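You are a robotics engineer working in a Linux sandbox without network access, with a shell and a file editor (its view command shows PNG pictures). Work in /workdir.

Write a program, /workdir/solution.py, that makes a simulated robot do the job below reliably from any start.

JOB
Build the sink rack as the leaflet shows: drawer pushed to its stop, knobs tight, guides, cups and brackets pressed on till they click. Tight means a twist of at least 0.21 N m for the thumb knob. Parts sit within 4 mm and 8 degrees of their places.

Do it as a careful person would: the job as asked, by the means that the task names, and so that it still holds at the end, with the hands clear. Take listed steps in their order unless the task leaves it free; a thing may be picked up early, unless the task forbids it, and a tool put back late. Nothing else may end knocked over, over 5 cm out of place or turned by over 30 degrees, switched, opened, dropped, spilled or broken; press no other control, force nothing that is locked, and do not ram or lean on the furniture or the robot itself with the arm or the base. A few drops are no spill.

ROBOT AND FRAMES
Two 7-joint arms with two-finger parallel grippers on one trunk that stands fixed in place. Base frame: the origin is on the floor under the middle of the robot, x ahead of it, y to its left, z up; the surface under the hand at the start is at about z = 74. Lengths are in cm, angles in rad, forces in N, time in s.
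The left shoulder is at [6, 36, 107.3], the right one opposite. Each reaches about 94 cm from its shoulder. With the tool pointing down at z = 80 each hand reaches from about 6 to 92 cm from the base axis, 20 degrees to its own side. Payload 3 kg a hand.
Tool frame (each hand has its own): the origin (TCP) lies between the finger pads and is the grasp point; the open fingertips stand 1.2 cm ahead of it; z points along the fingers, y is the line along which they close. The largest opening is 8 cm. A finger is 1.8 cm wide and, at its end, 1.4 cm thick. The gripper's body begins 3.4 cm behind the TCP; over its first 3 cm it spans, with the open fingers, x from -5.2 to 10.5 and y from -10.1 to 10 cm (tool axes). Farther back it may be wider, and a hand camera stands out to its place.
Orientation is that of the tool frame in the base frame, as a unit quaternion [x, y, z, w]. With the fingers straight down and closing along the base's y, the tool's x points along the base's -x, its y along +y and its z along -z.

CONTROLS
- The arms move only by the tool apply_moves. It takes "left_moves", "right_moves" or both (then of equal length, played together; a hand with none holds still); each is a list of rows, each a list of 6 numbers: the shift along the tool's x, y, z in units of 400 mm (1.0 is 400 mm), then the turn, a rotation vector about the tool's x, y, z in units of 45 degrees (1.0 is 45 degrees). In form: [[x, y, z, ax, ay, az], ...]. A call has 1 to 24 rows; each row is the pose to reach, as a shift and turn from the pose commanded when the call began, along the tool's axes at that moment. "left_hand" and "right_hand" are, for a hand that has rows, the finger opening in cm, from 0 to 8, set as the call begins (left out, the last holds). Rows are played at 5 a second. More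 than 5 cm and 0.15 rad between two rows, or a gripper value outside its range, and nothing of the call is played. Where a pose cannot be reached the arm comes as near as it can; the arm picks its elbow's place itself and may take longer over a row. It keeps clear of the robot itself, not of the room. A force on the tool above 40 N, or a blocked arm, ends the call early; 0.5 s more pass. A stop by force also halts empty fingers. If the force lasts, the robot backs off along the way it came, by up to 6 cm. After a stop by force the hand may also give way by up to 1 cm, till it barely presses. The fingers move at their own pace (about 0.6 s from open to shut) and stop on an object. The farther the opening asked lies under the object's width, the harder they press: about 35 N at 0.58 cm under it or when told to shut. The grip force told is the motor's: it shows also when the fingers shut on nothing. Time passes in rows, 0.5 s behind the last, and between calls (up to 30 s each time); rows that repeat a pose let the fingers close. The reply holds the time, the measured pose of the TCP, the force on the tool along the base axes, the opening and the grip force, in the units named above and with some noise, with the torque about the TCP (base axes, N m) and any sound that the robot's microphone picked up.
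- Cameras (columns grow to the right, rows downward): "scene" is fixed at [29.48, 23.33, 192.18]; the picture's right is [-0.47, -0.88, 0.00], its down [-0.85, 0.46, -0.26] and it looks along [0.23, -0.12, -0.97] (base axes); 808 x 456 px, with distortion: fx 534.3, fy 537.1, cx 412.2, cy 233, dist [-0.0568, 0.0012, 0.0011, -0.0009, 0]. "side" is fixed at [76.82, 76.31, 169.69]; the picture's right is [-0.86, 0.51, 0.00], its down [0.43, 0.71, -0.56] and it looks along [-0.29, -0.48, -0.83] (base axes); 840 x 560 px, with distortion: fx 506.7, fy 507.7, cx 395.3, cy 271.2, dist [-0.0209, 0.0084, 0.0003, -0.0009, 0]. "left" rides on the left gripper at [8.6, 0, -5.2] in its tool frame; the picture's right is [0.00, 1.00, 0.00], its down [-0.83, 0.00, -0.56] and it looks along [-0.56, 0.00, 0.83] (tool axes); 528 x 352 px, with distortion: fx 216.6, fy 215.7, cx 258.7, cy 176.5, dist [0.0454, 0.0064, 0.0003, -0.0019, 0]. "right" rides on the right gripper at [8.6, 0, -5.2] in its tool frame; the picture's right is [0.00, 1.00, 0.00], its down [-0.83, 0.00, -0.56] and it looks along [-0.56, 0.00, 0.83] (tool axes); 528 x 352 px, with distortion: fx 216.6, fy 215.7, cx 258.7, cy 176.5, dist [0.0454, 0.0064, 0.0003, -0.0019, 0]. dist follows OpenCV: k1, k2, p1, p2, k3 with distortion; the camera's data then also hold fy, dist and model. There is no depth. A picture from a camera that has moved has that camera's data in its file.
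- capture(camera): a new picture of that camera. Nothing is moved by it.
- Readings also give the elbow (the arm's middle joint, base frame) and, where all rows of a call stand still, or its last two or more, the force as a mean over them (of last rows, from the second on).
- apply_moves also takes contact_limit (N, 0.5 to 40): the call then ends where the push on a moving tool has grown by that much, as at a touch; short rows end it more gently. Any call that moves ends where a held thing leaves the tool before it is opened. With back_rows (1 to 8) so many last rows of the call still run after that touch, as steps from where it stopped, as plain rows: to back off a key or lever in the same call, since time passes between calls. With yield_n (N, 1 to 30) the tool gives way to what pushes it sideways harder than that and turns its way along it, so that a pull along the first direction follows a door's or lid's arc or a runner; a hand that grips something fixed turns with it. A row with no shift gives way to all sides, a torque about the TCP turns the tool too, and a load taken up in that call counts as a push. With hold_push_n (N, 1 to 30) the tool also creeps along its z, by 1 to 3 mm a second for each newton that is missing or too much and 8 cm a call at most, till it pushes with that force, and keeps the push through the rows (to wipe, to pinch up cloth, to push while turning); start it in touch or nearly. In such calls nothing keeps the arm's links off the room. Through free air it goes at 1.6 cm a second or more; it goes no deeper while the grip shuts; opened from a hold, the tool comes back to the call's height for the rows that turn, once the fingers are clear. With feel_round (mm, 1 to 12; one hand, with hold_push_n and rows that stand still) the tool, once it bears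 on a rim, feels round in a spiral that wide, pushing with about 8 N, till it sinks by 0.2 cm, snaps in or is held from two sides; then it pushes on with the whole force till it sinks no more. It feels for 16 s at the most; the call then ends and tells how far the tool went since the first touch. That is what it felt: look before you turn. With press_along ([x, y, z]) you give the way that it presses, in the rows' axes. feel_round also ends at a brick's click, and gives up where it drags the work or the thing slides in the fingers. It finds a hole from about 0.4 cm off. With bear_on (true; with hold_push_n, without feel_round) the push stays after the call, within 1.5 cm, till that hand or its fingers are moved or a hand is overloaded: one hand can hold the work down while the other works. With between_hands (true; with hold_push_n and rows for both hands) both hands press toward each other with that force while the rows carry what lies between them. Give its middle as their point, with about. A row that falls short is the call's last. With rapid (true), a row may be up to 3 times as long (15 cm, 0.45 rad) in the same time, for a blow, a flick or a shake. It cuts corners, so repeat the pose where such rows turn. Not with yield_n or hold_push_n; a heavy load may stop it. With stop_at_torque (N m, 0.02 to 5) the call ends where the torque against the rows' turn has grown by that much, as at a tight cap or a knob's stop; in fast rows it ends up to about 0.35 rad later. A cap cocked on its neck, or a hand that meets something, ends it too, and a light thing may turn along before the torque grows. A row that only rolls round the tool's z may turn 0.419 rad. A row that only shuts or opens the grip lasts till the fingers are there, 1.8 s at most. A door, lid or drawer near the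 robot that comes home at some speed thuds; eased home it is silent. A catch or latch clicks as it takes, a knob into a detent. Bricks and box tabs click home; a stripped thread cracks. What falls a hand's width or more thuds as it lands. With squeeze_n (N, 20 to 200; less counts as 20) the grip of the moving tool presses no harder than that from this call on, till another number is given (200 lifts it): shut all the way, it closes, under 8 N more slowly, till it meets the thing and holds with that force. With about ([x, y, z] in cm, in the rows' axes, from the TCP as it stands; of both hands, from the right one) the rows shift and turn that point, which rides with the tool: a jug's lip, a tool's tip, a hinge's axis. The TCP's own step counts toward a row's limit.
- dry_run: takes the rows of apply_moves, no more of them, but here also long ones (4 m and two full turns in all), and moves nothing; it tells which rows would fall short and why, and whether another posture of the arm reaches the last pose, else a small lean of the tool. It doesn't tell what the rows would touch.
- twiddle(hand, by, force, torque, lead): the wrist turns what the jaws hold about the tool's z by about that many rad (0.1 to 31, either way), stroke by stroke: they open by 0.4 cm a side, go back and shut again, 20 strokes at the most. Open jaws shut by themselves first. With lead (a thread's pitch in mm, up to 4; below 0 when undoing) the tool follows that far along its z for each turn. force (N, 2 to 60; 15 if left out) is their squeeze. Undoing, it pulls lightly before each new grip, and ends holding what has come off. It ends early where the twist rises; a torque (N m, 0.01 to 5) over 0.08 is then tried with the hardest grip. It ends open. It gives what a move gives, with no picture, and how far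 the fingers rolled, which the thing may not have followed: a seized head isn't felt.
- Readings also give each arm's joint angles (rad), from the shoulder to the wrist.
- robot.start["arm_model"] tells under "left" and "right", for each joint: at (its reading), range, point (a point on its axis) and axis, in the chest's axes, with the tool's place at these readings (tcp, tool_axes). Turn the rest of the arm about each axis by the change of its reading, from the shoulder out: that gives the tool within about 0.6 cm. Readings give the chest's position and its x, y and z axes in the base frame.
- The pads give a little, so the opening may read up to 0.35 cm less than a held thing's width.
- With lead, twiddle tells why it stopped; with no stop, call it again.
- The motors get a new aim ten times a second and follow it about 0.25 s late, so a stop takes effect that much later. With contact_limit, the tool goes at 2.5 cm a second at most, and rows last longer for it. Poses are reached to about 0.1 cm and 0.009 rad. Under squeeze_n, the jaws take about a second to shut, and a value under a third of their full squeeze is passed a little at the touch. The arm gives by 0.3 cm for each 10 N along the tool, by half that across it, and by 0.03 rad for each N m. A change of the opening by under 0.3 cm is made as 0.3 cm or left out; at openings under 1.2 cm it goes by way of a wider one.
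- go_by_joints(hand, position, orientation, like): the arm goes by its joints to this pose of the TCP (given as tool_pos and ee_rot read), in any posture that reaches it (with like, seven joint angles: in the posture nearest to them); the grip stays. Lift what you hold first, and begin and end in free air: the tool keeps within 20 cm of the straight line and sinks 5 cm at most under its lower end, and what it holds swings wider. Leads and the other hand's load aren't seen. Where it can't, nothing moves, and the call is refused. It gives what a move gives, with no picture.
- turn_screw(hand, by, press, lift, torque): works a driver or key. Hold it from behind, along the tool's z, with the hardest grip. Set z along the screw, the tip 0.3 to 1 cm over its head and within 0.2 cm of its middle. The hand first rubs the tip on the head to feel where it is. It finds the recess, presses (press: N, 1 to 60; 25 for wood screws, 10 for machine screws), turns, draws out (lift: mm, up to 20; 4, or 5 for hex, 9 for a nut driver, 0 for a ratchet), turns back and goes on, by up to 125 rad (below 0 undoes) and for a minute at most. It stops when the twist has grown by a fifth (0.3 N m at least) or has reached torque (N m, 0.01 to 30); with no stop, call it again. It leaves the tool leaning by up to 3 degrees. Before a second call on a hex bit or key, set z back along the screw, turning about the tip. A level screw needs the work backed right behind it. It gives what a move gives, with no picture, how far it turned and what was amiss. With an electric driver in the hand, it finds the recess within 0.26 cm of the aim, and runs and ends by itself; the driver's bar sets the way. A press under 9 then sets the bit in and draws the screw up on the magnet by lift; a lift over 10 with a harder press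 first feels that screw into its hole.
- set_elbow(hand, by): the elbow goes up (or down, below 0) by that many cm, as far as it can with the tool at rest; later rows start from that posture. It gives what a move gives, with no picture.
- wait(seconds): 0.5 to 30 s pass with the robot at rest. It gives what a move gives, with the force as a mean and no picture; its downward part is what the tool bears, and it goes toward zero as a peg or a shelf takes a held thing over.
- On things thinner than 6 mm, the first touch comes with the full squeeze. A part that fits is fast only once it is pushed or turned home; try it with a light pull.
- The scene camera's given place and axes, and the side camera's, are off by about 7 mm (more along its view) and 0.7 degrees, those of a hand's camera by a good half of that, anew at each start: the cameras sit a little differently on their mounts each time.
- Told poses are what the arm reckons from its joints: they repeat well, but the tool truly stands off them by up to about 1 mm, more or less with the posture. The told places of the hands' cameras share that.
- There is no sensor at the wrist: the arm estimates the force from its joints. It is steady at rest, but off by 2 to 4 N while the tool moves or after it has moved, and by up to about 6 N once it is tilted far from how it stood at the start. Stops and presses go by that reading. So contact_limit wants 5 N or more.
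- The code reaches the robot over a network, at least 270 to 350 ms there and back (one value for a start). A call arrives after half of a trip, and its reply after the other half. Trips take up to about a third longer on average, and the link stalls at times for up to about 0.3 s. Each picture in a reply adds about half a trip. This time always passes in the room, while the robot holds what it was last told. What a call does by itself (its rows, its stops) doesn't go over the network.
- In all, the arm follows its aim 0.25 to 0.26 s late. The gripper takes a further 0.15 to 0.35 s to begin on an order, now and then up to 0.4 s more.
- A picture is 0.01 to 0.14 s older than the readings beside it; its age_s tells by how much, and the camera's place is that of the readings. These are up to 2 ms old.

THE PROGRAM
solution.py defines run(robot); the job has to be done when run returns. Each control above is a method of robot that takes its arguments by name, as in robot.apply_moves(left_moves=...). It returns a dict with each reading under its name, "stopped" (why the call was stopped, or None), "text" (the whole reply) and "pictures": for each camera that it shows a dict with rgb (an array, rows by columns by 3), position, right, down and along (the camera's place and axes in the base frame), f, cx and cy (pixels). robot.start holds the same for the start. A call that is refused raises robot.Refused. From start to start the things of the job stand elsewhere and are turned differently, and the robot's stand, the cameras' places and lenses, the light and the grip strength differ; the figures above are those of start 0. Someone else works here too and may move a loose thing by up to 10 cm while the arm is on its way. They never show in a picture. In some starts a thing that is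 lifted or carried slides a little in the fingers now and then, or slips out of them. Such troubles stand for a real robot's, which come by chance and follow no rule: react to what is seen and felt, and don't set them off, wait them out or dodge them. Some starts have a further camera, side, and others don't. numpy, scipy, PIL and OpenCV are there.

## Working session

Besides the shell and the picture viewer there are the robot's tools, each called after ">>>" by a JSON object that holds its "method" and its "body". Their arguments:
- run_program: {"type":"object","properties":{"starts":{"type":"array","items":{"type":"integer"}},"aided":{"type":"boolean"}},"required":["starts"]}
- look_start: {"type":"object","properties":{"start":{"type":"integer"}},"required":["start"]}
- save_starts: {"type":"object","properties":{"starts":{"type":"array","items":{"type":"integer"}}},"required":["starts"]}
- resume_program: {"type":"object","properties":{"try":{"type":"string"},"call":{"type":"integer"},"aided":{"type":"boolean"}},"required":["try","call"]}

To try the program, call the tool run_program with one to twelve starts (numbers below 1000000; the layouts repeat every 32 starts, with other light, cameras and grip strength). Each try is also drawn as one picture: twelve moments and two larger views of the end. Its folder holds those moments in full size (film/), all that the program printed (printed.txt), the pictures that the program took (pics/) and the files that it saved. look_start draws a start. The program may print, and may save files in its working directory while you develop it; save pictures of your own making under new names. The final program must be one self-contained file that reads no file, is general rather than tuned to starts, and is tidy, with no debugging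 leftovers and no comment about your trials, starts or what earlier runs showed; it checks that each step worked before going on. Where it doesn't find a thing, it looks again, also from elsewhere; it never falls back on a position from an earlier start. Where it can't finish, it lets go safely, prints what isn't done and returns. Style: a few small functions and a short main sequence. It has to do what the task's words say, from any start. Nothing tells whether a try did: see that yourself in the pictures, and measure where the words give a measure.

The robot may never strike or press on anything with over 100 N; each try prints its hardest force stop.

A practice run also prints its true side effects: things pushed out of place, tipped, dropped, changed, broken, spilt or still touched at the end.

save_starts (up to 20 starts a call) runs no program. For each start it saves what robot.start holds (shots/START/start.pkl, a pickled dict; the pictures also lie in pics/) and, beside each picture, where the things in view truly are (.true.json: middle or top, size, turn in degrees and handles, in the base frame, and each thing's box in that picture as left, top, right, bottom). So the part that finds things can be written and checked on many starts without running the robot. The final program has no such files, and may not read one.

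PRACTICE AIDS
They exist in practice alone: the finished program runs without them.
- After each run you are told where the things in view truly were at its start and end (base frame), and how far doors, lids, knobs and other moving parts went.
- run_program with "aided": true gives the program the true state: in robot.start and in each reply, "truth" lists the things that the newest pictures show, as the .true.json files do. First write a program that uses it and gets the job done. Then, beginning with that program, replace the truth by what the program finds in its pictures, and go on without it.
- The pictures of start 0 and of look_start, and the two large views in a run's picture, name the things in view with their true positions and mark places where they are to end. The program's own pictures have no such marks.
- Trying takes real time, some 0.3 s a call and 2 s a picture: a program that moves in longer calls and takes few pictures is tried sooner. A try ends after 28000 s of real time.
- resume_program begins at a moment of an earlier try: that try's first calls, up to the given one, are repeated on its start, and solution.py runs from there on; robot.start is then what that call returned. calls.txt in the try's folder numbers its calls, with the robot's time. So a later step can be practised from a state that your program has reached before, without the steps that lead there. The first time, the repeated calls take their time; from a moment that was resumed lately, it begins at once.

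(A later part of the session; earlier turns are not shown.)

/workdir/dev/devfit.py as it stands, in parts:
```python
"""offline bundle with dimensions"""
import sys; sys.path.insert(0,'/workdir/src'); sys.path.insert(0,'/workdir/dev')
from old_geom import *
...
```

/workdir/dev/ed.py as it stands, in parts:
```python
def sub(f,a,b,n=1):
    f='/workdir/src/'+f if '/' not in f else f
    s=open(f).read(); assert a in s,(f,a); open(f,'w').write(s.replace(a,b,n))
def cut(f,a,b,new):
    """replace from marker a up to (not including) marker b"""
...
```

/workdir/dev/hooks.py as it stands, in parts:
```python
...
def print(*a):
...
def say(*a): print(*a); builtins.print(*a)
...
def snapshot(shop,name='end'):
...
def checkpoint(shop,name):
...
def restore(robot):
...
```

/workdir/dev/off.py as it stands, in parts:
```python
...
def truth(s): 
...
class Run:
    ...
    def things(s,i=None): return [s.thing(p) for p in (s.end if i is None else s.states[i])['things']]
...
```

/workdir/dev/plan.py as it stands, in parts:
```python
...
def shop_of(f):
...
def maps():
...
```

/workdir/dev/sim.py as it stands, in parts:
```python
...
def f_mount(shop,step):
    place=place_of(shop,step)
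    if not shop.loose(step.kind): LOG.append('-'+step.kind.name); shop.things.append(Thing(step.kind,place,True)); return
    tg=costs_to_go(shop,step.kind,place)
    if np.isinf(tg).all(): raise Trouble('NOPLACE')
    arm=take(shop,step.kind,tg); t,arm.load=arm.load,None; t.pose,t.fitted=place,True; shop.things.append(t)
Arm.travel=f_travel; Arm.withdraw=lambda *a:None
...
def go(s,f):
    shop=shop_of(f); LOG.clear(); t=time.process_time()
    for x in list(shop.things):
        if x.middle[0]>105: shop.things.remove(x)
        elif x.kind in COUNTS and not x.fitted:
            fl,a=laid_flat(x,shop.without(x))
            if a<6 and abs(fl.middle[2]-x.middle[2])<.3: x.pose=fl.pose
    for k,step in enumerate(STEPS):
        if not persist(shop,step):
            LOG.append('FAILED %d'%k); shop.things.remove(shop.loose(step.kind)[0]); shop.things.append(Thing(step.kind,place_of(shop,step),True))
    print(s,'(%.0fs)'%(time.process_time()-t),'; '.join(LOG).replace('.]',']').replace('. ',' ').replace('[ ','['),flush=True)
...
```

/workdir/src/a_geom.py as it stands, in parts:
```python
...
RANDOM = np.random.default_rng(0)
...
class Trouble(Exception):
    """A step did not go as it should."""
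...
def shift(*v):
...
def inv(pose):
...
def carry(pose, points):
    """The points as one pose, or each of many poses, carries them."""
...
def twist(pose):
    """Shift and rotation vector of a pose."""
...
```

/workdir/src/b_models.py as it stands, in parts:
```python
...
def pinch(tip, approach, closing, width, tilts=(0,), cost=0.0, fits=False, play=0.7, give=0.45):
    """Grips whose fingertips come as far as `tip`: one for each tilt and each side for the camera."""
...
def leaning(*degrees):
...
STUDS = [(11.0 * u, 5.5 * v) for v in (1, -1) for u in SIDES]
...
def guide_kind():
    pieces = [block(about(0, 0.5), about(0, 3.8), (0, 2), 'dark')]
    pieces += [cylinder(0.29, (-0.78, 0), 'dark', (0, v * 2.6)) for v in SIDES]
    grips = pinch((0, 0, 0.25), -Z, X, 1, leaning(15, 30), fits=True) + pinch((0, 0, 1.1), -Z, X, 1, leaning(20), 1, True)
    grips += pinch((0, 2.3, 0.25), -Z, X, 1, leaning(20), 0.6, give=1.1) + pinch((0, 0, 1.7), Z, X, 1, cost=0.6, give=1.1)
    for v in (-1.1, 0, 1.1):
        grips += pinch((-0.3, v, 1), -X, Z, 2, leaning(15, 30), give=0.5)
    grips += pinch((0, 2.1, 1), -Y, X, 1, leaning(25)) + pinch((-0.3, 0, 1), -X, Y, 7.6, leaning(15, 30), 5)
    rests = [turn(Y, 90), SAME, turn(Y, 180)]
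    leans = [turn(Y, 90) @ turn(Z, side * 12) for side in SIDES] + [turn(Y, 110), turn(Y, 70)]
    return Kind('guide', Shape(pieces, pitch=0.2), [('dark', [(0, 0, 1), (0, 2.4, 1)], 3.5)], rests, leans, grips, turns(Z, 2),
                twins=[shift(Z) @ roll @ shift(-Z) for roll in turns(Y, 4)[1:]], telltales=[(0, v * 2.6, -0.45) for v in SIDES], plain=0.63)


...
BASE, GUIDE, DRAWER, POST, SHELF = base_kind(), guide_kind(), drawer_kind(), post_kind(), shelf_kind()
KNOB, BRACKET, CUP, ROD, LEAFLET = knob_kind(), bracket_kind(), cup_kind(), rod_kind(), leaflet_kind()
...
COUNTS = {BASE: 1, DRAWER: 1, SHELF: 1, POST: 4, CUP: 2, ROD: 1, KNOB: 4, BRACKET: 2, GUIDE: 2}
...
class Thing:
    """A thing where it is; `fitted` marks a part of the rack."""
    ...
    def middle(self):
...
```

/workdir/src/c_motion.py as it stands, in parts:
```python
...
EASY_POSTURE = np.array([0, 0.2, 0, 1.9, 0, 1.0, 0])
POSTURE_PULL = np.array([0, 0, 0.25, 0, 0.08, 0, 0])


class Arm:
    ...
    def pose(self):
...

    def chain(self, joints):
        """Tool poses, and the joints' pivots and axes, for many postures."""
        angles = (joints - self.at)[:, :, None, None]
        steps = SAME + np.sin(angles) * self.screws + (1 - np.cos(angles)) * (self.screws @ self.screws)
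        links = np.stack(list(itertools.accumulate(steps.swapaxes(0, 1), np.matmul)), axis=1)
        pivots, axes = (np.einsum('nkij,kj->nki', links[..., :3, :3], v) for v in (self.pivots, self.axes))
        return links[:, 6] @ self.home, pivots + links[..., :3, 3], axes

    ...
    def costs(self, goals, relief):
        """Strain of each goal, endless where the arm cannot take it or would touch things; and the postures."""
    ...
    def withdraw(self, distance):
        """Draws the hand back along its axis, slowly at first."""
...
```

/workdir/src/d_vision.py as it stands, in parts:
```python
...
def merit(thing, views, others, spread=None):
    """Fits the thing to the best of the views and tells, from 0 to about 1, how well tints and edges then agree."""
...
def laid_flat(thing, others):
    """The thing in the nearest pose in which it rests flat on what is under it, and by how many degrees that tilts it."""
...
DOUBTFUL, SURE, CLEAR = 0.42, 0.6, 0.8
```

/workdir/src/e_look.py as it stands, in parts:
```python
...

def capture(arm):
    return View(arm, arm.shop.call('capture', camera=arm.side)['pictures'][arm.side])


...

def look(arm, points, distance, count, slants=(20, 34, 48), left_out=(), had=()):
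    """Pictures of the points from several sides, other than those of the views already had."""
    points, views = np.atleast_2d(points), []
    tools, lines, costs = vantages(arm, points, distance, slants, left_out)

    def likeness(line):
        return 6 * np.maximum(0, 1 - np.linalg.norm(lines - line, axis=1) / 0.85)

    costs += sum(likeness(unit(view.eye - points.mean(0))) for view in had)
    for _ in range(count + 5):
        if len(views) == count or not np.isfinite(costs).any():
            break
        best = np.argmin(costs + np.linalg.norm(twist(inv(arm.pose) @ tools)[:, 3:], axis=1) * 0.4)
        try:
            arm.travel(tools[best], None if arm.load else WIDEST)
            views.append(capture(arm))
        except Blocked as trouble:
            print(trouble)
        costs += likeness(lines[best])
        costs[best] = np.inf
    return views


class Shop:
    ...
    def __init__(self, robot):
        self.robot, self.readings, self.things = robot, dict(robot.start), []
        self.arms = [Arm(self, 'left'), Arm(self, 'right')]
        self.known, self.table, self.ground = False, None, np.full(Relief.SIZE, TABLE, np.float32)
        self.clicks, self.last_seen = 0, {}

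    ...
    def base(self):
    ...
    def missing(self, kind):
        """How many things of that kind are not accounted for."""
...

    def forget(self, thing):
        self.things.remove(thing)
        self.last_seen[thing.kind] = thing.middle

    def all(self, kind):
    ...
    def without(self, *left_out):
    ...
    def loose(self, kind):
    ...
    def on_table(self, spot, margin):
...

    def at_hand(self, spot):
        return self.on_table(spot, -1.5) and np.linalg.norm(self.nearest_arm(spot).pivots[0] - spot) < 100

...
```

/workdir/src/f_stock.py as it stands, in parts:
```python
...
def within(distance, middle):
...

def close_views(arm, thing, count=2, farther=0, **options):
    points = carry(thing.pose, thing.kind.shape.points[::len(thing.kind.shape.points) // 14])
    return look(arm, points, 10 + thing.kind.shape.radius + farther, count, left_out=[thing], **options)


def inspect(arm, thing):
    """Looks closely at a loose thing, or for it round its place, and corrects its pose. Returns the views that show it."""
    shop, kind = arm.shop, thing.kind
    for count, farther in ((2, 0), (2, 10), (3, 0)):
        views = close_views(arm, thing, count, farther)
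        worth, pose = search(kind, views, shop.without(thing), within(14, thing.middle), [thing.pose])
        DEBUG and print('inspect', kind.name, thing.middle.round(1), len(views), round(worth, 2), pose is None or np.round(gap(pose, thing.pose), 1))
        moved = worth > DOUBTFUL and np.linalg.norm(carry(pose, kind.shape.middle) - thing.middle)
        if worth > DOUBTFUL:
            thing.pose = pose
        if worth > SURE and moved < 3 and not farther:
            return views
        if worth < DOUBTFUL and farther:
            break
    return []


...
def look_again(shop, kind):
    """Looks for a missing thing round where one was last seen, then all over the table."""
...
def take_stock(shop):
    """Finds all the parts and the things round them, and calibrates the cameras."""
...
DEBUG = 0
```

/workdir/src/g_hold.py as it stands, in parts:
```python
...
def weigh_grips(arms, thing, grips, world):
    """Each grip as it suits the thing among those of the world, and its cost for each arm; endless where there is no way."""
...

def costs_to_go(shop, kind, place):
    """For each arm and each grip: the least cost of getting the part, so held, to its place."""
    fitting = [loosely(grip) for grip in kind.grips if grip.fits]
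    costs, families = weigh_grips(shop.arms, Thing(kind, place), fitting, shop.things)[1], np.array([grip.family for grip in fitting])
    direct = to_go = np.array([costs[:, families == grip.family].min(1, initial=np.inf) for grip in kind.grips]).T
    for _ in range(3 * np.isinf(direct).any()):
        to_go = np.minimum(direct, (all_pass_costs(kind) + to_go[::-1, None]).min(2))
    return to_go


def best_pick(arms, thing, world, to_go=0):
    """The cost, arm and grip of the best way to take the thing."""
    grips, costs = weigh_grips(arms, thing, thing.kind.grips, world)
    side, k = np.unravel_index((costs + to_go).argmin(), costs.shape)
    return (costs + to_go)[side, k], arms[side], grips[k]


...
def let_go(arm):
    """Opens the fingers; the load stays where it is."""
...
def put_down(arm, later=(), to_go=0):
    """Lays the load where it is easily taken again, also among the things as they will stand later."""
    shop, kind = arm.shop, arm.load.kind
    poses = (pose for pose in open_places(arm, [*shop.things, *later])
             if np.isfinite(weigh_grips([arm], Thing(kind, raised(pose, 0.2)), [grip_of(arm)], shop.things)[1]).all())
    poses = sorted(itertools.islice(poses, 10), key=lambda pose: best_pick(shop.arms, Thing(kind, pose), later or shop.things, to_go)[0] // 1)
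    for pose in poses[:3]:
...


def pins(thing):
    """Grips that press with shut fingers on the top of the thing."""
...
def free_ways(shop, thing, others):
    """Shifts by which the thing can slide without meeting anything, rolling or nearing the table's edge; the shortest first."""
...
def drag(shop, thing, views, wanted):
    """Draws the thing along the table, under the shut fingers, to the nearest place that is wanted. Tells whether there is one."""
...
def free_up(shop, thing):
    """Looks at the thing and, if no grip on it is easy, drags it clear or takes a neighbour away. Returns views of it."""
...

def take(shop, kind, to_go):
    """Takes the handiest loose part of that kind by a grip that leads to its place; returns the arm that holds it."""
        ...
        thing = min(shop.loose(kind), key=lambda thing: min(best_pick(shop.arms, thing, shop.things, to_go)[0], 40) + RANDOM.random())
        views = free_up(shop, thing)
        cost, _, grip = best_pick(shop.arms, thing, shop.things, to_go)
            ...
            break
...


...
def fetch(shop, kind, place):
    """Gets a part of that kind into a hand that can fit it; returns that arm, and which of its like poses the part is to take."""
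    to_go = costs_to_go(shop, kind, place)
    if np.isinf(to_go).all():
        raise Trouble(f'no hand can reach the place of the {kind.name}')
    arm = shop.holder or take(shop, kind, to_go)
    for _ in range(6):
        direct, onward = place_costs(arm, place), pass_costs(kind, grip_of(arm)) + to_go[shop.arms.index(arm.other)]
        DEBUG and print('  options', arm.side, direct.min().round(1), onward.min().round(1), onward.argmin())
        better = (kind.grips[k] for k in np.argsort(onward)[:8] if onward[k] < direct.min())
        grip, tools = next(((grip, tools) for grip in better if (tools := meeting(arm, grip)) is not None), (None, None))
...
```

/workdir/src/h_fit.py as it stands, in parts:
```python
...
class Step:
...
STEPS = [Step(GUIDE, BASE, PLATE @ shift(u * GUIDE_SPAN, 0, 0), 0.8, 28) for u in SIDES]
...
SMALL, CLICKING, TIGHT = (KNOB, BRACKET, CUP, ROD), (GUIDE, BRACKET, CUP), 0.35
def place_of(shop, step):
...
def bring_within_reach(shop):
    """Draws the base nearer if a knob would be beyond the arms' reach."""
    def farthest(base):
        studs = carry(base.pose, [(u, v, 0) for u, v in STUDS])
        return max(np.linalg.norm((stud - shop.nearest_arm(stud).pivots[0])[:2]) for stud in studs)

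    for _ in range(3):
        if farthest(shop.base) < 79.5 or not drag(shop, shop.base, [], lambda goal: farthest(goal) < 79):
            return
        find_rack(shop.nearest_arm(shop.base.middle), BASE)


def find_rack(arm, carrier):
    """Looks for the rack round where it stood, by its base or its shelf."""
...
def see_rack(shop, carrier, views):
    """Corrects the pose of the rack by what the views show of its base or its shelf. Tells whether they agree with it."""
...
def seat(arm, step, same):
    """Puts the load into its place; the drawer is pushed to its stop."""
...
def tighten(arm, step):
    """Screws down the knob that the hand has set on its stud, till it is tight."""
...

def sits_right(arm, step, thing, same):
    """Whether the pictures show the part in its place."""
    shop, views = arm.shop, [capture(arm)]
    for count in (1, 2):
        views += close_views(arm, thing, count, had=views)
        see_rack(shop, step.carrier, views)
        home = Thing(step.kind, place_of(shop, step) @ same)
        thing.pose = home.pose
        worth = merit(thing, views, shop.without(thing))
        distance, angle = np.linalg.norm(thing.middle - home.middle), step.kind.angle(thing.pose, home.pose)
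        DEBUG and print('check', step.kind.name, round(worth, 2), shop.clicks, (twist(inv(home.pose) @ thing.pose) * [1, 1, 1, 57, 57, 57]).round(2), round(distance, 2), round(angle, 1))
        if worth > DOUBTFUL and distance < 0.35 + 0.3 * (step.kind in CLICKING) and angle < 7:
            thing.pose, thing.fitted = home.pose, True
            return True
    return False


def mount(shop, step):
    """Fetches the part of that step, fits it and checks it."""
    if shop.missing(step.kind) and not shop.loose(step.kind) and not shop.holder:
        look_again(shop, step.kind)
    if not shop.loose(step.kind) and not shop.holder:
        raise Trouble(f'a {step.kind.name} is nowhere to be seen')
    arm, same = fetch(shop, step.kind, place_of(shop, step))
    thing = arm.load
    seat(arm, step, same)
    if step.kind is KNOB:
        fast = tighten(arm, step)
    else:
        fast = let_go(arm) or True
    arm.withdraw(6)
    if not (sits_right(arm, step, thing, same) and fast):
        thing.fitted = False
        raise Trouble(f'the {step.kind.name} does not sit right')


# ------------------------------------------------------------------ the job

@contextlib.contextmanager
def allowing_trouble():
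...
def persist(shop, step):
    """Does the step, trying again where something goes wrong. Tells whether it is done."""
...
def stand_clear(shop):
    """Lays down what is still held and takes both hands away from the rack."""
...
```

```bash
cd /workdir; cut -c1-330 runs/020_start18/log.txt | head -64; cat runs/020_start18/calls.txt
```

```text
   2 86 2.76 [38.7 32.  86.5] [ 0. -0. -1.] [ 1. -0.  0.] [ 0.1  -0.18  0.03  2.95  0.01  0.37 -3.03] left hand would fall short: row 1 (row 1: joint 7 at its end (1 is at the shoulder); short by 0.9 cm and 0.279 rad; another posture of the arm reaches the last pose)
   2 73 3.73 [35.1 32.9 83.2] [ 0.21 -0.12 -0.97] [ 0.84 -0.48  0.25] [ 0.45 -0.04 -0.07  2.94  1.72  0.03  1.28] every row is in reach
   2 77 3.74 [38.4 30.9 86.5] [ 0. -0. -1.] [ 0.87 -0.5   0.  ] [ 0.2  -0.19 -0.06  2.95 -0.03  0.37 -3.49] every row is in reach
   2 [[-2.86, 2.86], [-1.73, 1.73], [-2.86, 2.86], [0.5, 3.04], [-2.86, 2.86], [-0.1, 3.0], [-3.65, 2.08]]
1 1.7 s apply_moves
2 2.3 s dry_run
3 2.6 s dry_run
4 3.0 s dry_run
```

```bash
cd /workdir; cat > /tmp/e.py <<'EOF'
import sys; sys.path.insert(0,'/workdir/dev')
from ed import *
sub('b_models.py',"pinch((-0.3, 0, 1), -X, Y, 7.6, leaning(15, 30), 5)","pinch((-0.3, 0, 1), -X, Y, 7.6, leaning(15, 30), 7)")
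cut('e_look.py',"    def at_hand(self, spot):","\n\n# ---" if 0 else None,'''    def reach(self, spot):
        """How far out the nearer arm has to reach for the spot."""
        return min(arm.reach(spot) for arm in self.arms)

    def at_hand(self, spot):
        return self.on_table(spot, -1.5) and self.reach(spot) < 95

    def handiest_arm(self, spot):
        return min(self.arms, key=lambda arm: abs(arm.reach(spot) - EASY_REACH))
''')
sub('e_look.py',"self.clicks, self.last_seen = 0, {}","self.clicks, self.setbacks, self.last_seen = 0, 0, {}")
sub('c_motion.py',"POSTURE_PULL = np.array([0, 0, 0.25, 0, 0.08, 0, 0])\n","POSTURE_PULL = np.array([0, 0, 0.25, 0, 0.08, 0, 0])\nEASY_REACH, FULL_REACH = 51, 79\n")
sub('c_motion.py',"    def chain(self, joints):","    def reach(self, spot):\n        return np.linalg.norm((spot - self.pivots[0])[:2])\n\n    def chain(self, joints):")
for f in ('f_stock.py','g_hold.py','h_fit.py'):
    s=open('/workdir/src/'+f).read().replace('nearest_arm','handiest_arm'); open('/workdir/src/'+f,'w').write(s)
cut('f_stock.py',"def close_views(","def inspect(",'''def close_views(arm, thing, count=2, farther=0, had=(), slants=SLANTS):
    """Pictures of the thing; a free other hand takes those that this one cannot."""
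    points, views = carry(thing.pose, thing.kind.shape.points[::len(thing.kind.shape.points) // 14]), []
    for taker in (arm,) if arm.shop.holder else (arm, arm.other):
        if len(views) < count:
            views += look(taker, points, 10 + thing.kind.shape.radius + farther, count - len(views), slants, [thing], [*had, *views])
    return views


''')
sub('e_look.py',"slants=(20, 34, 48), left_out","slants=SLANTS, left_out")
sub('e_look.py',"def capture(arm):","SLANTS = (20, 34, 48)\n\n\ndef capture(arm):")
# grips
sub('g_hold.py','''def costs_to_go(shop, kind, place):''','''def costs_to_go(shop, kind, place, world):''')
sub('g_hold.py',"Thing(kind, place), fitting, shop.things)[1]","Thing(kind, place), fitting, world)[1]")
sub('g_hold.py','''    side, k = np.unravel_index((costs + to_go).argmin(), costs.shape)
    return (costs + to_go)[side, k], arms[side], grips[k]''','''    side, k = np.unravel_index((costs + to_go + arms[0].shop.whims(costs)).argmin(), costs.shape)
    return (costs + to_go)[side, k], arms[side], grips[k]''')
sub('e_look.py',"    def forget(self, thing):",'''    def whims(self, costs):
        """Random extra costs that grow with each setback, so that a step is tried in new ways."""
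        return RANDOM.random(np.shape(costs)) * 1.5 * self.setbacks

    def forget(self, thing):''')
sub('g_hold.py',"poses = sorted(itertools.islice(poses, 10), key=lambda pose: best_pick(shop.arms, Thing(kind, pose), later or shop.things, to_go)[0] // 1)",
 "poses = sorted(itertools.islice(poses, 10), key=lambda pose: min(50, best_pick(shop.arms, Thing(kind, pose), later or shop.things, to_go)[0]) // 1)")
cut('g_hold.py',"def take(shop, kind, to_go):","        views = free_up(shop, thing)",'''def take(shop, things, to_go):
    """Takes the handiest of the things by a grip that leads to its place; returns the arm that holds it."""
    for _ in range(3):
        thing = min(things, key=lambda thing: min(best_pick(shop.arms, thing, shop.things, to_go)[0], 40) + shop.whims(0))
''')
sub('g_hold.py','''    to_go = costs_to_go(shop, kind, place)
''','''    in_the_way = [thing for thing in shop.loose(kind) if within(3.5, Thing(kind, place).middle)(thing.middle) and thing.middle[2] > place[2, 3] - 5]
    to_go = costs_to_go(shop, kind, place, shop.without(*in_the_way))
''')
sub('g_hold.py',"arm = shop.holder or take(shop, kind, to_go)","arm = shop.holder or take(shop, in_the_way or shop.loose(kind), to_go)")
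sub('g_hold.py',"better = (kind.grips[k] for k in np.argsort(onward)[:8] if onward[k] < direct.min())","better = (kind.grips[k] for k in np.argsort(onward + shop.whims(onward))[:8] if onward[k] < direct.min())")
cut('h_fit.py',"    def farthest(base):","def find_rack(",'''    def farthest(base):
        return max(map(shop.reach, carry(base.pose, [(u, v, 0) for u, v in STUDS])))

    for _ in range(3):
        if farthest(shop.base) < FULL_REACH + 0.5 or not drag(shop, shop.base, [], lambda goal: farthest(goal) < FULL_REACH):
            return
        find_rack(shop.handiest_arm(shop.base.middle), BASE)


''')
cut('h_fit.py',"def sits_right(","# ------------------------------------------------------------------ the job",'''def sits_right(arm, step, thing, same):
    """Whether the pictures show the part in its place; corrects its pose."""
    shop, views = arm.shop, [capture(arm)]
    for count in (1, 2):
        views += close_views(arm, thing, count, had=views)
        see_rack(shop, step.carrier, views)
        home = Thing(step.kind, place_of(shop, step) @ same)
        thing.pose = home.pose
        worth = merit(thing, views, shop.without(thing))
        distance, angle = np.linalg.norm(thing.middle - home.middle), step.kind.angle(thing.pose, home.pose)
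        DEBUG and print('check', step.kind.name, round(worth, 2), shop.clicks, (twist(inv(home.pose) @ thing.pose) * [1, 1, 1, 57, 57, 57]).round(2), round(distance, 2), round(angle, 1))
        if worth > DOUBTFUL and distance < 0.35 and angle < 7:
            return True
    return False


def mount(shop, step):
    """Fetches the part of that step and fits it. A part is in when it has clicked, is tight or is seen in its place."""
    if shop.missing(step.kind) and not shop.loose(step.kind) and not shop.holder:
        look_again(shop, step.kind)
    if not shop.loose(step.kind) and not shop.holder:
        raise Trouble(f'a {step.kind.name} is nowhere to be seen')
    arm, same = fetch(shop, step.kind, place_of(shop, step))
    thing = arm.load
    seat(arm, step, same)
    if step.kind is KNOB:
        done = tighten(arm, step)
    else:
        let_go(arm)
        done = step.kind in CLICKING
    with allowing_trouble():
        arm.withdraw(6)
    DEBUG and done and sits_right(arm, step, thing, same)
    if not (done or step.kind is not KNOB and sits_right(arm, step, thing, same)):
        raise Trouble(f'the {step.kind.name} does not sit right')
    thing.pose, thing.fitted = place_of(shop, step) @ same, True


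''')
sub('h_fit.py',"    for _ in range(6):\n        with allowing_trouble():\n            if shop.holder and","    for shop.setbacks in range(6):\n        with allowing_trouble():\n            if shop.holder and")
EOF
python /tmp/e.py
cat > dev/m_try.py <<'EOF'
def run(robot):
    import resource
    shop,name=restore(robot); t=time.process_time(); failed=[]
    try:
        if name is None: take_stock(shop); name='0'
        for k in range(int(name),17):
            checkpoint(shop,k)
            if not persist(shop,STEPS[k]):
                failed.append(k)
                if k<8 or len(failed)>1: break
            if shop.readings['clock']>LIMIT: failed.append('time'); break
        checkpoint(shop,k+1)
        stand_clear(shop)
    except Exception: say(traceback.format_exc())
    snapshot(shop); say('failed',failed,'cpu',round(time.process_time()-t),'MB',resource.getrusage(0).ru_maxrss//1000)
LIMIT=4000
EOF
cat > /tmp/e.py <<'EOF'
import sys; sys.path.insert(0,'/workdir/dev')
from ed import *
sub('/workdir/dev/sim.py',"tg=costs_to_go(shop,step.kind,place)","tg=costs_to_go(shop,step.kind,place,shop.things)")
sub('/workdir/dev/sim.py',"take(shop,step.kind,tg)","take(shop,shop.loose(step.kind),tg)")
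sub('/workdir/dev/sim.py',"shop.things.remove(shop.loose(step.kind)[0]);","[shop.things.remove(x) for x in shop.loose(step.kind)[:1]];")
EOF
python /tmp/e.py; cd dev; (timeout 280 python sim.py 15 17 23 7 > /tmp/s1.txt 2>&1 &  timeout 280 python sim.py 8 9 11 1 20 > /tmp/s2.txt 2>&1; wait); cat /tmp/s1.txt /tmp/s2.txt
```

```text
15 (20s) aside cup[49 -2]>[47 -1]; -guide
17 (16s) aside knob[54 25]>[51 17]; DRAG guide[83 -23] by [1 -1]
23 (18s) aside knob[61 17]>[50 15]; aside bracket[83 -4]>[81 -49]; aside cup[58 -19]>[69 53]; DRAG guide[83 -40] by [1 -1]
7 (8s) !there is no room to lay the drawer down; FAILED 0; FAILED 1; -drawer; FAILED 3; FAILED 4; FAILED 5; FAILED 6; FAILED 7; FAILED 8; FAILED 9; FAILED 10; FAILED 11; FAILED 12; FAILED 13; FAILED 14; FAILED 15; aside drawer[68 -19]>[64 -22]
8 (18s) aside cup[56 -0]>[58 63]
9 (21s) aside cup[57 -5]>[70 -43]; -guide; !NO WAY cup [85.1 -8.9 76.5]; FAILED 15; -rod
11 (20s) aside knob[54  4]>[47 16]; aside bracket[52 -4]>[47  3]; aside cup[56 -13]>[81 22]; aside cup[81 22]>[64 33]
1 (14s) aside drawer[58 -24]>[80 -53]; -knob; -knob; -knob; bracket[52 -44] w1.1 c5/16; !NO WAY rod [44.5 -36   75.1]; FAILED 16
20 (16s) DRAG guide[59 -11] by [-3 -2]; -guide; bracket[54  1] w4.3 c4/20; DRAG bracket[50 -34] by [-1 -2]; bracket[50 -36] w2.0 c4/17
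```

```bash
cd /workdir/dev; cat top2.py top.py; python top2.py 1 7 9 && python - <<'EOF'
from plan import *
M=maps()
for s in (1,7,9):
    shop=shop_of(M[s]); print(s,M[s],[(t.kind.name,t.middle.round(1).tolist()) for t in shop.things if t.kind in (GUIDE,ROD,DRAWER,CUP)])
    print([(x['name'],x['centre']) for x in truth(s) if x['name'].split()[-1] in('guide','rod','cup')])
EOF
```

```text
from top import *
M=maps(); ims=[]
for s in map(int,sys.argv[1:]):
    shop=shop_of(M[s]); im=topview(shop,(65,8),70,560); k=4
    for y in (36,-36): cv2.circle(im,(int(280-(y-8)*k),int(280-(6-65)*k)),80*k,(0,0,255),1)
    ims.append(label(im[110:440].copy(),str(s)))
save(ims,3)
from plan import *
COL={'white':(235,235,235),'dark':(60,60,60),'grey':(200,170,160),'beige':(130,180,210),'wood':(70,130,180),'brass':(40,190,220),'orange':(40,110,240),'green':(130,190,130),None:(150,150,150)}
def topview(shop,centre,half,size=320,extra=(),hands=()):
    s=size/2/half; im=np.full((size,size,3),255,np.uint8)
    px=lambda P:np.c_[size/2-(P[:,1]-centre[1])*s,size/2-(P[:,0]-centre[0])*s]
    g=np.mgrid[:size,:size]; P=np.stack([centre[0]-(g[0]-size/2)/s,centre[1]-(g[1]-size/2)/s],-1)
    im[Relief.under(P,shop.table)<0]=(90,110,130); im[Relief.under(P,shop.ground)>TABLE+.1]=(230,160,90)
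    pcs=[(carry(t.pose,p.corners),p.tint) for t in list(shop.things)+list(extra) for p in t.kind.shape.pieces]
    for C,tint in sorted(pcs,key=lambda c:c[0][:,2].max()):
        h=cv2.convexHull((px(C)*16).astype(np.int32)); cv2.fillConvexPoly(im,h,COL[tint],cv2.LINE_AA,4); cv2.polylines(im,[h],True,(0,0,0),1,cv2.LINE_AA,4)
    for pose,w in hands:
        for p in hand_kind(w).shape.pieces:
            h=cv2.convexHull((px(carry(pose,p.corners))*16).astype(np.int32)); cv2.polylines(im,[h],True,(0,0,255),1,cv2.LINE_AA,4)
    return im
if __name__=='__main__':
    M=maps(); ims=[]
    for a in sys.argv[2:]:
        s,x,y=a.split(':'); shop=shop_of(M[int(s)]); t=min(shop.things,key=lambda t:np.linalg.norm(t.middle[:2]-(float(x),float(y))))
        ims.append(label(topview(shop,t.middle,float(sys.argv[1]),280),'%s %s %s'%(s,t.kind.name,t.middle.round(1))))
    save(ims,5)
1 /workdir/runs/015_start1/cp_0.pkl [('drawer', [57.7, -24.0, 77.2]), ('cup', [44.3, -18.6, 76.8]), ('cup', [38.9, -9.7, 76.4]), ('rod', [44.5, -36.0, 75.2]), ('guide', [71.0, -23.1, 74.3]), ('guide', [70.0, -32.7, 74.3])]
[('rag rod', [44.6, -36.0, 75.4]), ('drawer guide', [70.0, -32.7, 74.5]), ('drawer guide', [70.9, -23.0, 74.5]), ('brush cup', [38.8, -9.7, 76.4])]
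7 /workdir/runs/017_start7/cp_0.pkl [('drawer', [67.7, -19.0, 77.3]), ('cup', [53.5, -13.6, 77.9]), ('cup', [65.2, -31.9, 76.9]), ('rod', [66.9, -40.6, 74.7]), ('guide', [69.3, -10.3, 75.7])]
[('rag rod', [66.7, -40.5, 74.7]), ('drawer guide', [48.4, -44.4, 74.5]), ('drawer guide', [56.2, -42.1, 74.5]), ('brush cup', [53.4, -13.6, 77.9])]
9 /workdir/runs/017_start9/cp_0.pkl [('drawer', [72.8, -19.0, 77.3]), ('cup', [85.1, -8.9, 76.5]), ('cup', [56.6, -4.6, 76.4]), ('guide', [58.7, -19.0, 74.7])]
[('rag rod', [76.1, -42.2, 74.7]), ('drawer guide', [58.7, -18.9, 74.9]), ('drawer guide', [57.7, -43.2, 74.5]), ('brush cup', [56.6, -4.6, 76.4])]
```

View /workdir/v/a.png

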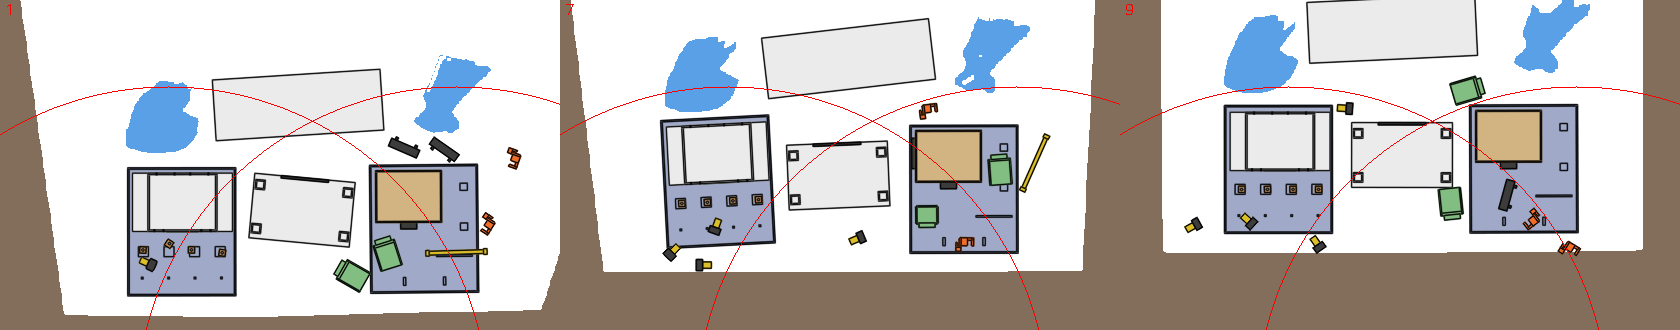

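```bash
cd /workdir/dev; cat > why.py <<'EOF'
from plan import *
import sys
s,name,x,y=int(sys.argv[1]),sys.argv[2].upper(),float(sys.argv[3]),float(sys.argv[4])
shop=shop_of(maps()[s]); kind=globals()[name]
for t in list(shop.things):
    if t.kind in COUNTS and not t.fitted:
        fl,a=laid_flat(t,shop.without(t))
        if a<6 and abs(fl.middle[2]-t.middle[2])<.3 and t.kind is not ROD: t.pose=fl.pose
thing=min(shop.all(kind),key=lambda t:np.linalg.norm(t.middle[:2]-(x,y))); print(thing.pose.round(2))
c,arm,g=best_pick(shop.arms,thing,shop.things); print('pick',c,arm.side,g.width,g.play,g.cost)
others=shop.without(thing); grips,costs=weigh_grips(shop.arms,thing,pins(thing),shop.things); print('pins',np.isfinite(costs).sum(1),costs.min())
for way in free_ways(shop,thing,others):
    moved=[Thing(kind,shift(way*p)@thing.pose) for p in (.35,.7,1)]; goal=laid_flat(moved[-1],others)[0]
    e=best_pick(shop.arms,goal,others); tot=costs+sum(weigh_grips(shop.arms,st,grips,others)[1] for st in moved)
    print(way[:2].round(1),'ease %.1f w%.1f'%(e[0],e[2].width),'pin',tot.min().round(1),end=' | ')
EOF
python why.py 1 guide 71 -23; echo; python why.py 1 guide 70 -33; echo; python why.py 1 rod 44 -36; python top.py 14 1:71:-23 1:44.5:-36
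```

```text
[[ -0.    -0.4   -0.92  71.51]
 [  0.    -0.92   0.4  -23.3 ]
 [ -1.    -0.     0.    74.5 ]
 [  0.     0.     0.     1.  ]]
pick inf left 1 0.7 0.0
pins [0 5] 0.20006743895786547
[ 1.  -1.7] ease inf w1.0 pin 1.4 | [ 1.4 -1.4] ease inf w1.0 pin 1.4 | [ 0.5 -1.9] ease inf w1.0 pin 1.4 | [ 1.7 -1. ] ease inf w1.0 pin 1.4 | [-0. -2.] ease inf w1.0 pin 1.4 | [ 1.9 -0.5] ease inf w1.0 pin 1.4 | [-0.5 -1.9] ease inf w1.0 pin 1.4 | [-1.  -1.7] ease inf w1.0 pin 1.4 | [ 3.5 -2. ] ease inf w1.0 pin 1.4 | [ 3.9 -1. ] ease inf w1.0 pin 3.0 | [-1.   3.9] ease inf w1.0 pin 1.4 | [0. 4.] ease inf w1.0 pin 1.4 | [4. 0.] ease inf w1.0 pin inf | [1.  3.9] ease inf w1.0 pin 1.5 | [3.9 1. ] ease inf w1.0 pin inf | [-1.6  5.8] ease inf w1.0 pin 1.4 | [0. 6.] ease inf w1.0 pin 1.4 | [1.6 5.8] ease inf w1.0 pin 1.7 | [0. 9.] ease inf w1.0 pin 1.4 | [ 0. 13.] ease inf w1.0 pin 1.2 | [ 0. 17.] ease 8.1 w7.6 pin 1.0 | [ 0. 22.] ease 11.5 w7.6 pin 1.0 | 
[[  0.     0.57   0.82  69.47]
 [ -0.     0.82  -0.57 -32.39]
 [ -1.     0.     0.    74.5 ]
 [  0.     0.     0.     1.  ]]
pick inf left 1 0.7 0.0
pins [ 0 13] 0.20000459603223944
[-0. -2.] ease inf w1.0 pin 1.4 | [ 0.5 -1.9] ease 7.7 w7.6 pin 1.4 | [ 1.  -1.7] ease 8.7 w7.6 pin 1.4 | [ 1.4 -1.4] ease inf w1.0 pin 1.4 | [-0.5 -1.9] ease inf w1.0 pin 1.4 | [1.4 1.4] ease 7.9 w7.6 pin 1.4 | [1.  1.7] ease 7.4 w7.6 pin 1.4 | [0.5 1.9] ease 10.3 w7.6 pin 1.4 | [ 1.  -3.9] ease 7.9 w7.6 pin 1.2 | [-0. -4.] ease inf w1.0 pin 1.0 | [2.  3.5] ease 7.0 w7.6 pin 1.4 | [ 1.6 -5.8] ease 1.1 w2.0 pin 1.0 | [-0. -6.] ease 3.1 w2.0 pin 1.0 | [3.  5.2] ease 8.7 w7.6 pin 1.4 | [ 2.3 -8.7] ease 0.0 w2.0 pin 0.8 | [-0. -9.] ease 0.4 w2.0 pin 0.8 | [4.5 7.8] ease inf w1.0 pin 1.4 | [  3.4 -12.6] ease 0.0 w2.0 pin 0.8 | [ 6.5 11.3] ease 1.9 w2.0 pin inf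 | [  4.4 -16.4] ease 0.0 w2.0 pin 0.8 | [  5.7 -21.3] ease 0.0 w2.0 pin 0.8 | 
[[ -0.03   1.     0.02  44.52]
 [  1.     0.03  -0.02 -35.99]
 [ -0.03   0.02  -1.    75.15]
 [  0.     0.     0.     1.  ]]
pick inf left 0.96 0.7 0.0
pins [0 0] inf
[ 0.5 -1.9] ease inf w1.0 pin inf | [ 1.  -1.7] ease inf w1.0 pin inf | [0. 2.] ease inf w1.0 pin inf | [0.5 1.9] ease inf w1.0 pin inf | 
```

View /workdir/v/a.png

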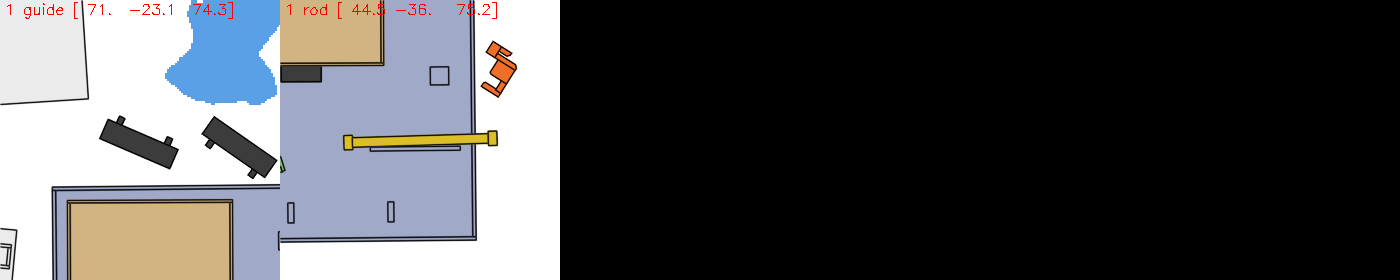

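```bash
cd /workdir/dev; python why.py 9 cup 85 -9; python top.py 18 9:85:-9;  python - <<'EOF'
import cv2
a=cv2.imread('/workdir/v/a.png')[:, :280]; import glob
f=glob.glob('/workdir/shots/9/pics/*scene.png')[0]; b=cv2.imread(f); import numpy as np
c=np.zeros((456,808+280,3),np.uint8); c[:,:808]=b; c[:280,808:]=a; cv2.imwrite('/workdir/v/a.png',c)
EOF
```

```text
[[  0.96  -0.04   0.28  85.89]
 [  0.28   0.15  -0.95 -11.55]
 [  0.     0.99   0.16  74.73]
 [  0.     0.     0.     1.  ]]
pick inf left 1.1 0.7 0.0
pins [ 0 12] 0.5617847272535409
[0. 2.] ease inf w1.1 pin 2.4 | [0.5 1.9] ease inf w1.1 pin 2.5 | [-0.5  1.9] ease inf w1.1 pin 2.4 | [1.  1.7] ease inf w1.1 pin 2.7 | [1.4 1.4] ease inf w1.1 pin 2.8 | [-1.   1.7] ease inf w1.1 pin 2.4 | [1.7 1. ] ease inf w1.1 pin 3.0 | [1.9 0.5] ease inf w1.1 pin 3.0 | [0. 4.] ease inf w1.1 pin 2.6 | [-1.   3.9] ease inf w1.1 pin 2.4 | [1.  3.9] ease inf w1.1 pin 3.3 | [-2.   3.5] ease 2.5 w5.6 pin 2.4 | [2.  3.5] ease inf w1.1 pin 5.5 | [ 2.  -3.5] ease inf w1.1 pin 2.5 | [ 1.  -3.9] ease inf w1.1 pin 2.4 | [ 2.8 -2.8] ease inf w1.1 pin 2.9 | [0. 6.] ease inf w1.1 pin 3.1 | [-1.6  5.8] ease 1.9 w5.6 pin 2.4 | [1.6 5.8] ease inf w1.1 pin 5.5 | [-3.   5.2] ease 2.2 w5.6 pin 2.4 | [ 3.  -5.2] ease inf w1.1 pin 2.6 | [ 1.6 -5.8] ease inf w1.1 pin 2.4 | [ 4.2 -4.2] ease inf w1.1 pin 5.6 | [3.  5.2] ease inf w1.1 pin 6.0 | [0. 9.] ease 1.9 w5.6 pin 5.5 | [-2.3  8.7] ease 0.8 w5.6 pin 2.5 | [ 4.5 -7.8] ease inf w1.1 pin 3.2 | [2.3 8.7] ease inf w1.1 pin inf | [ 2.3 -8.7] ease inf w1.1 pin 2.4 | [ 6.4 -6.4] ease inf w1.1 pin 5.7 | [4.5 7.8] ease inf w1.1 pin inf | [ 0. 13.] ease 1.2 w5.6 pin inf | [-3.4 12.6] ease 3.9 w5.6 pin 2.8 | [ 3.4 12.6] ease inf w1.1 pin inf | [ 0. 17.] ease 0.7 w5.6 pin inf | [ 4.4 16.4] ease inf w1.1 pin inf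 | [ 0. 22.] ease 0.5 w5.6 pin inf | 
```

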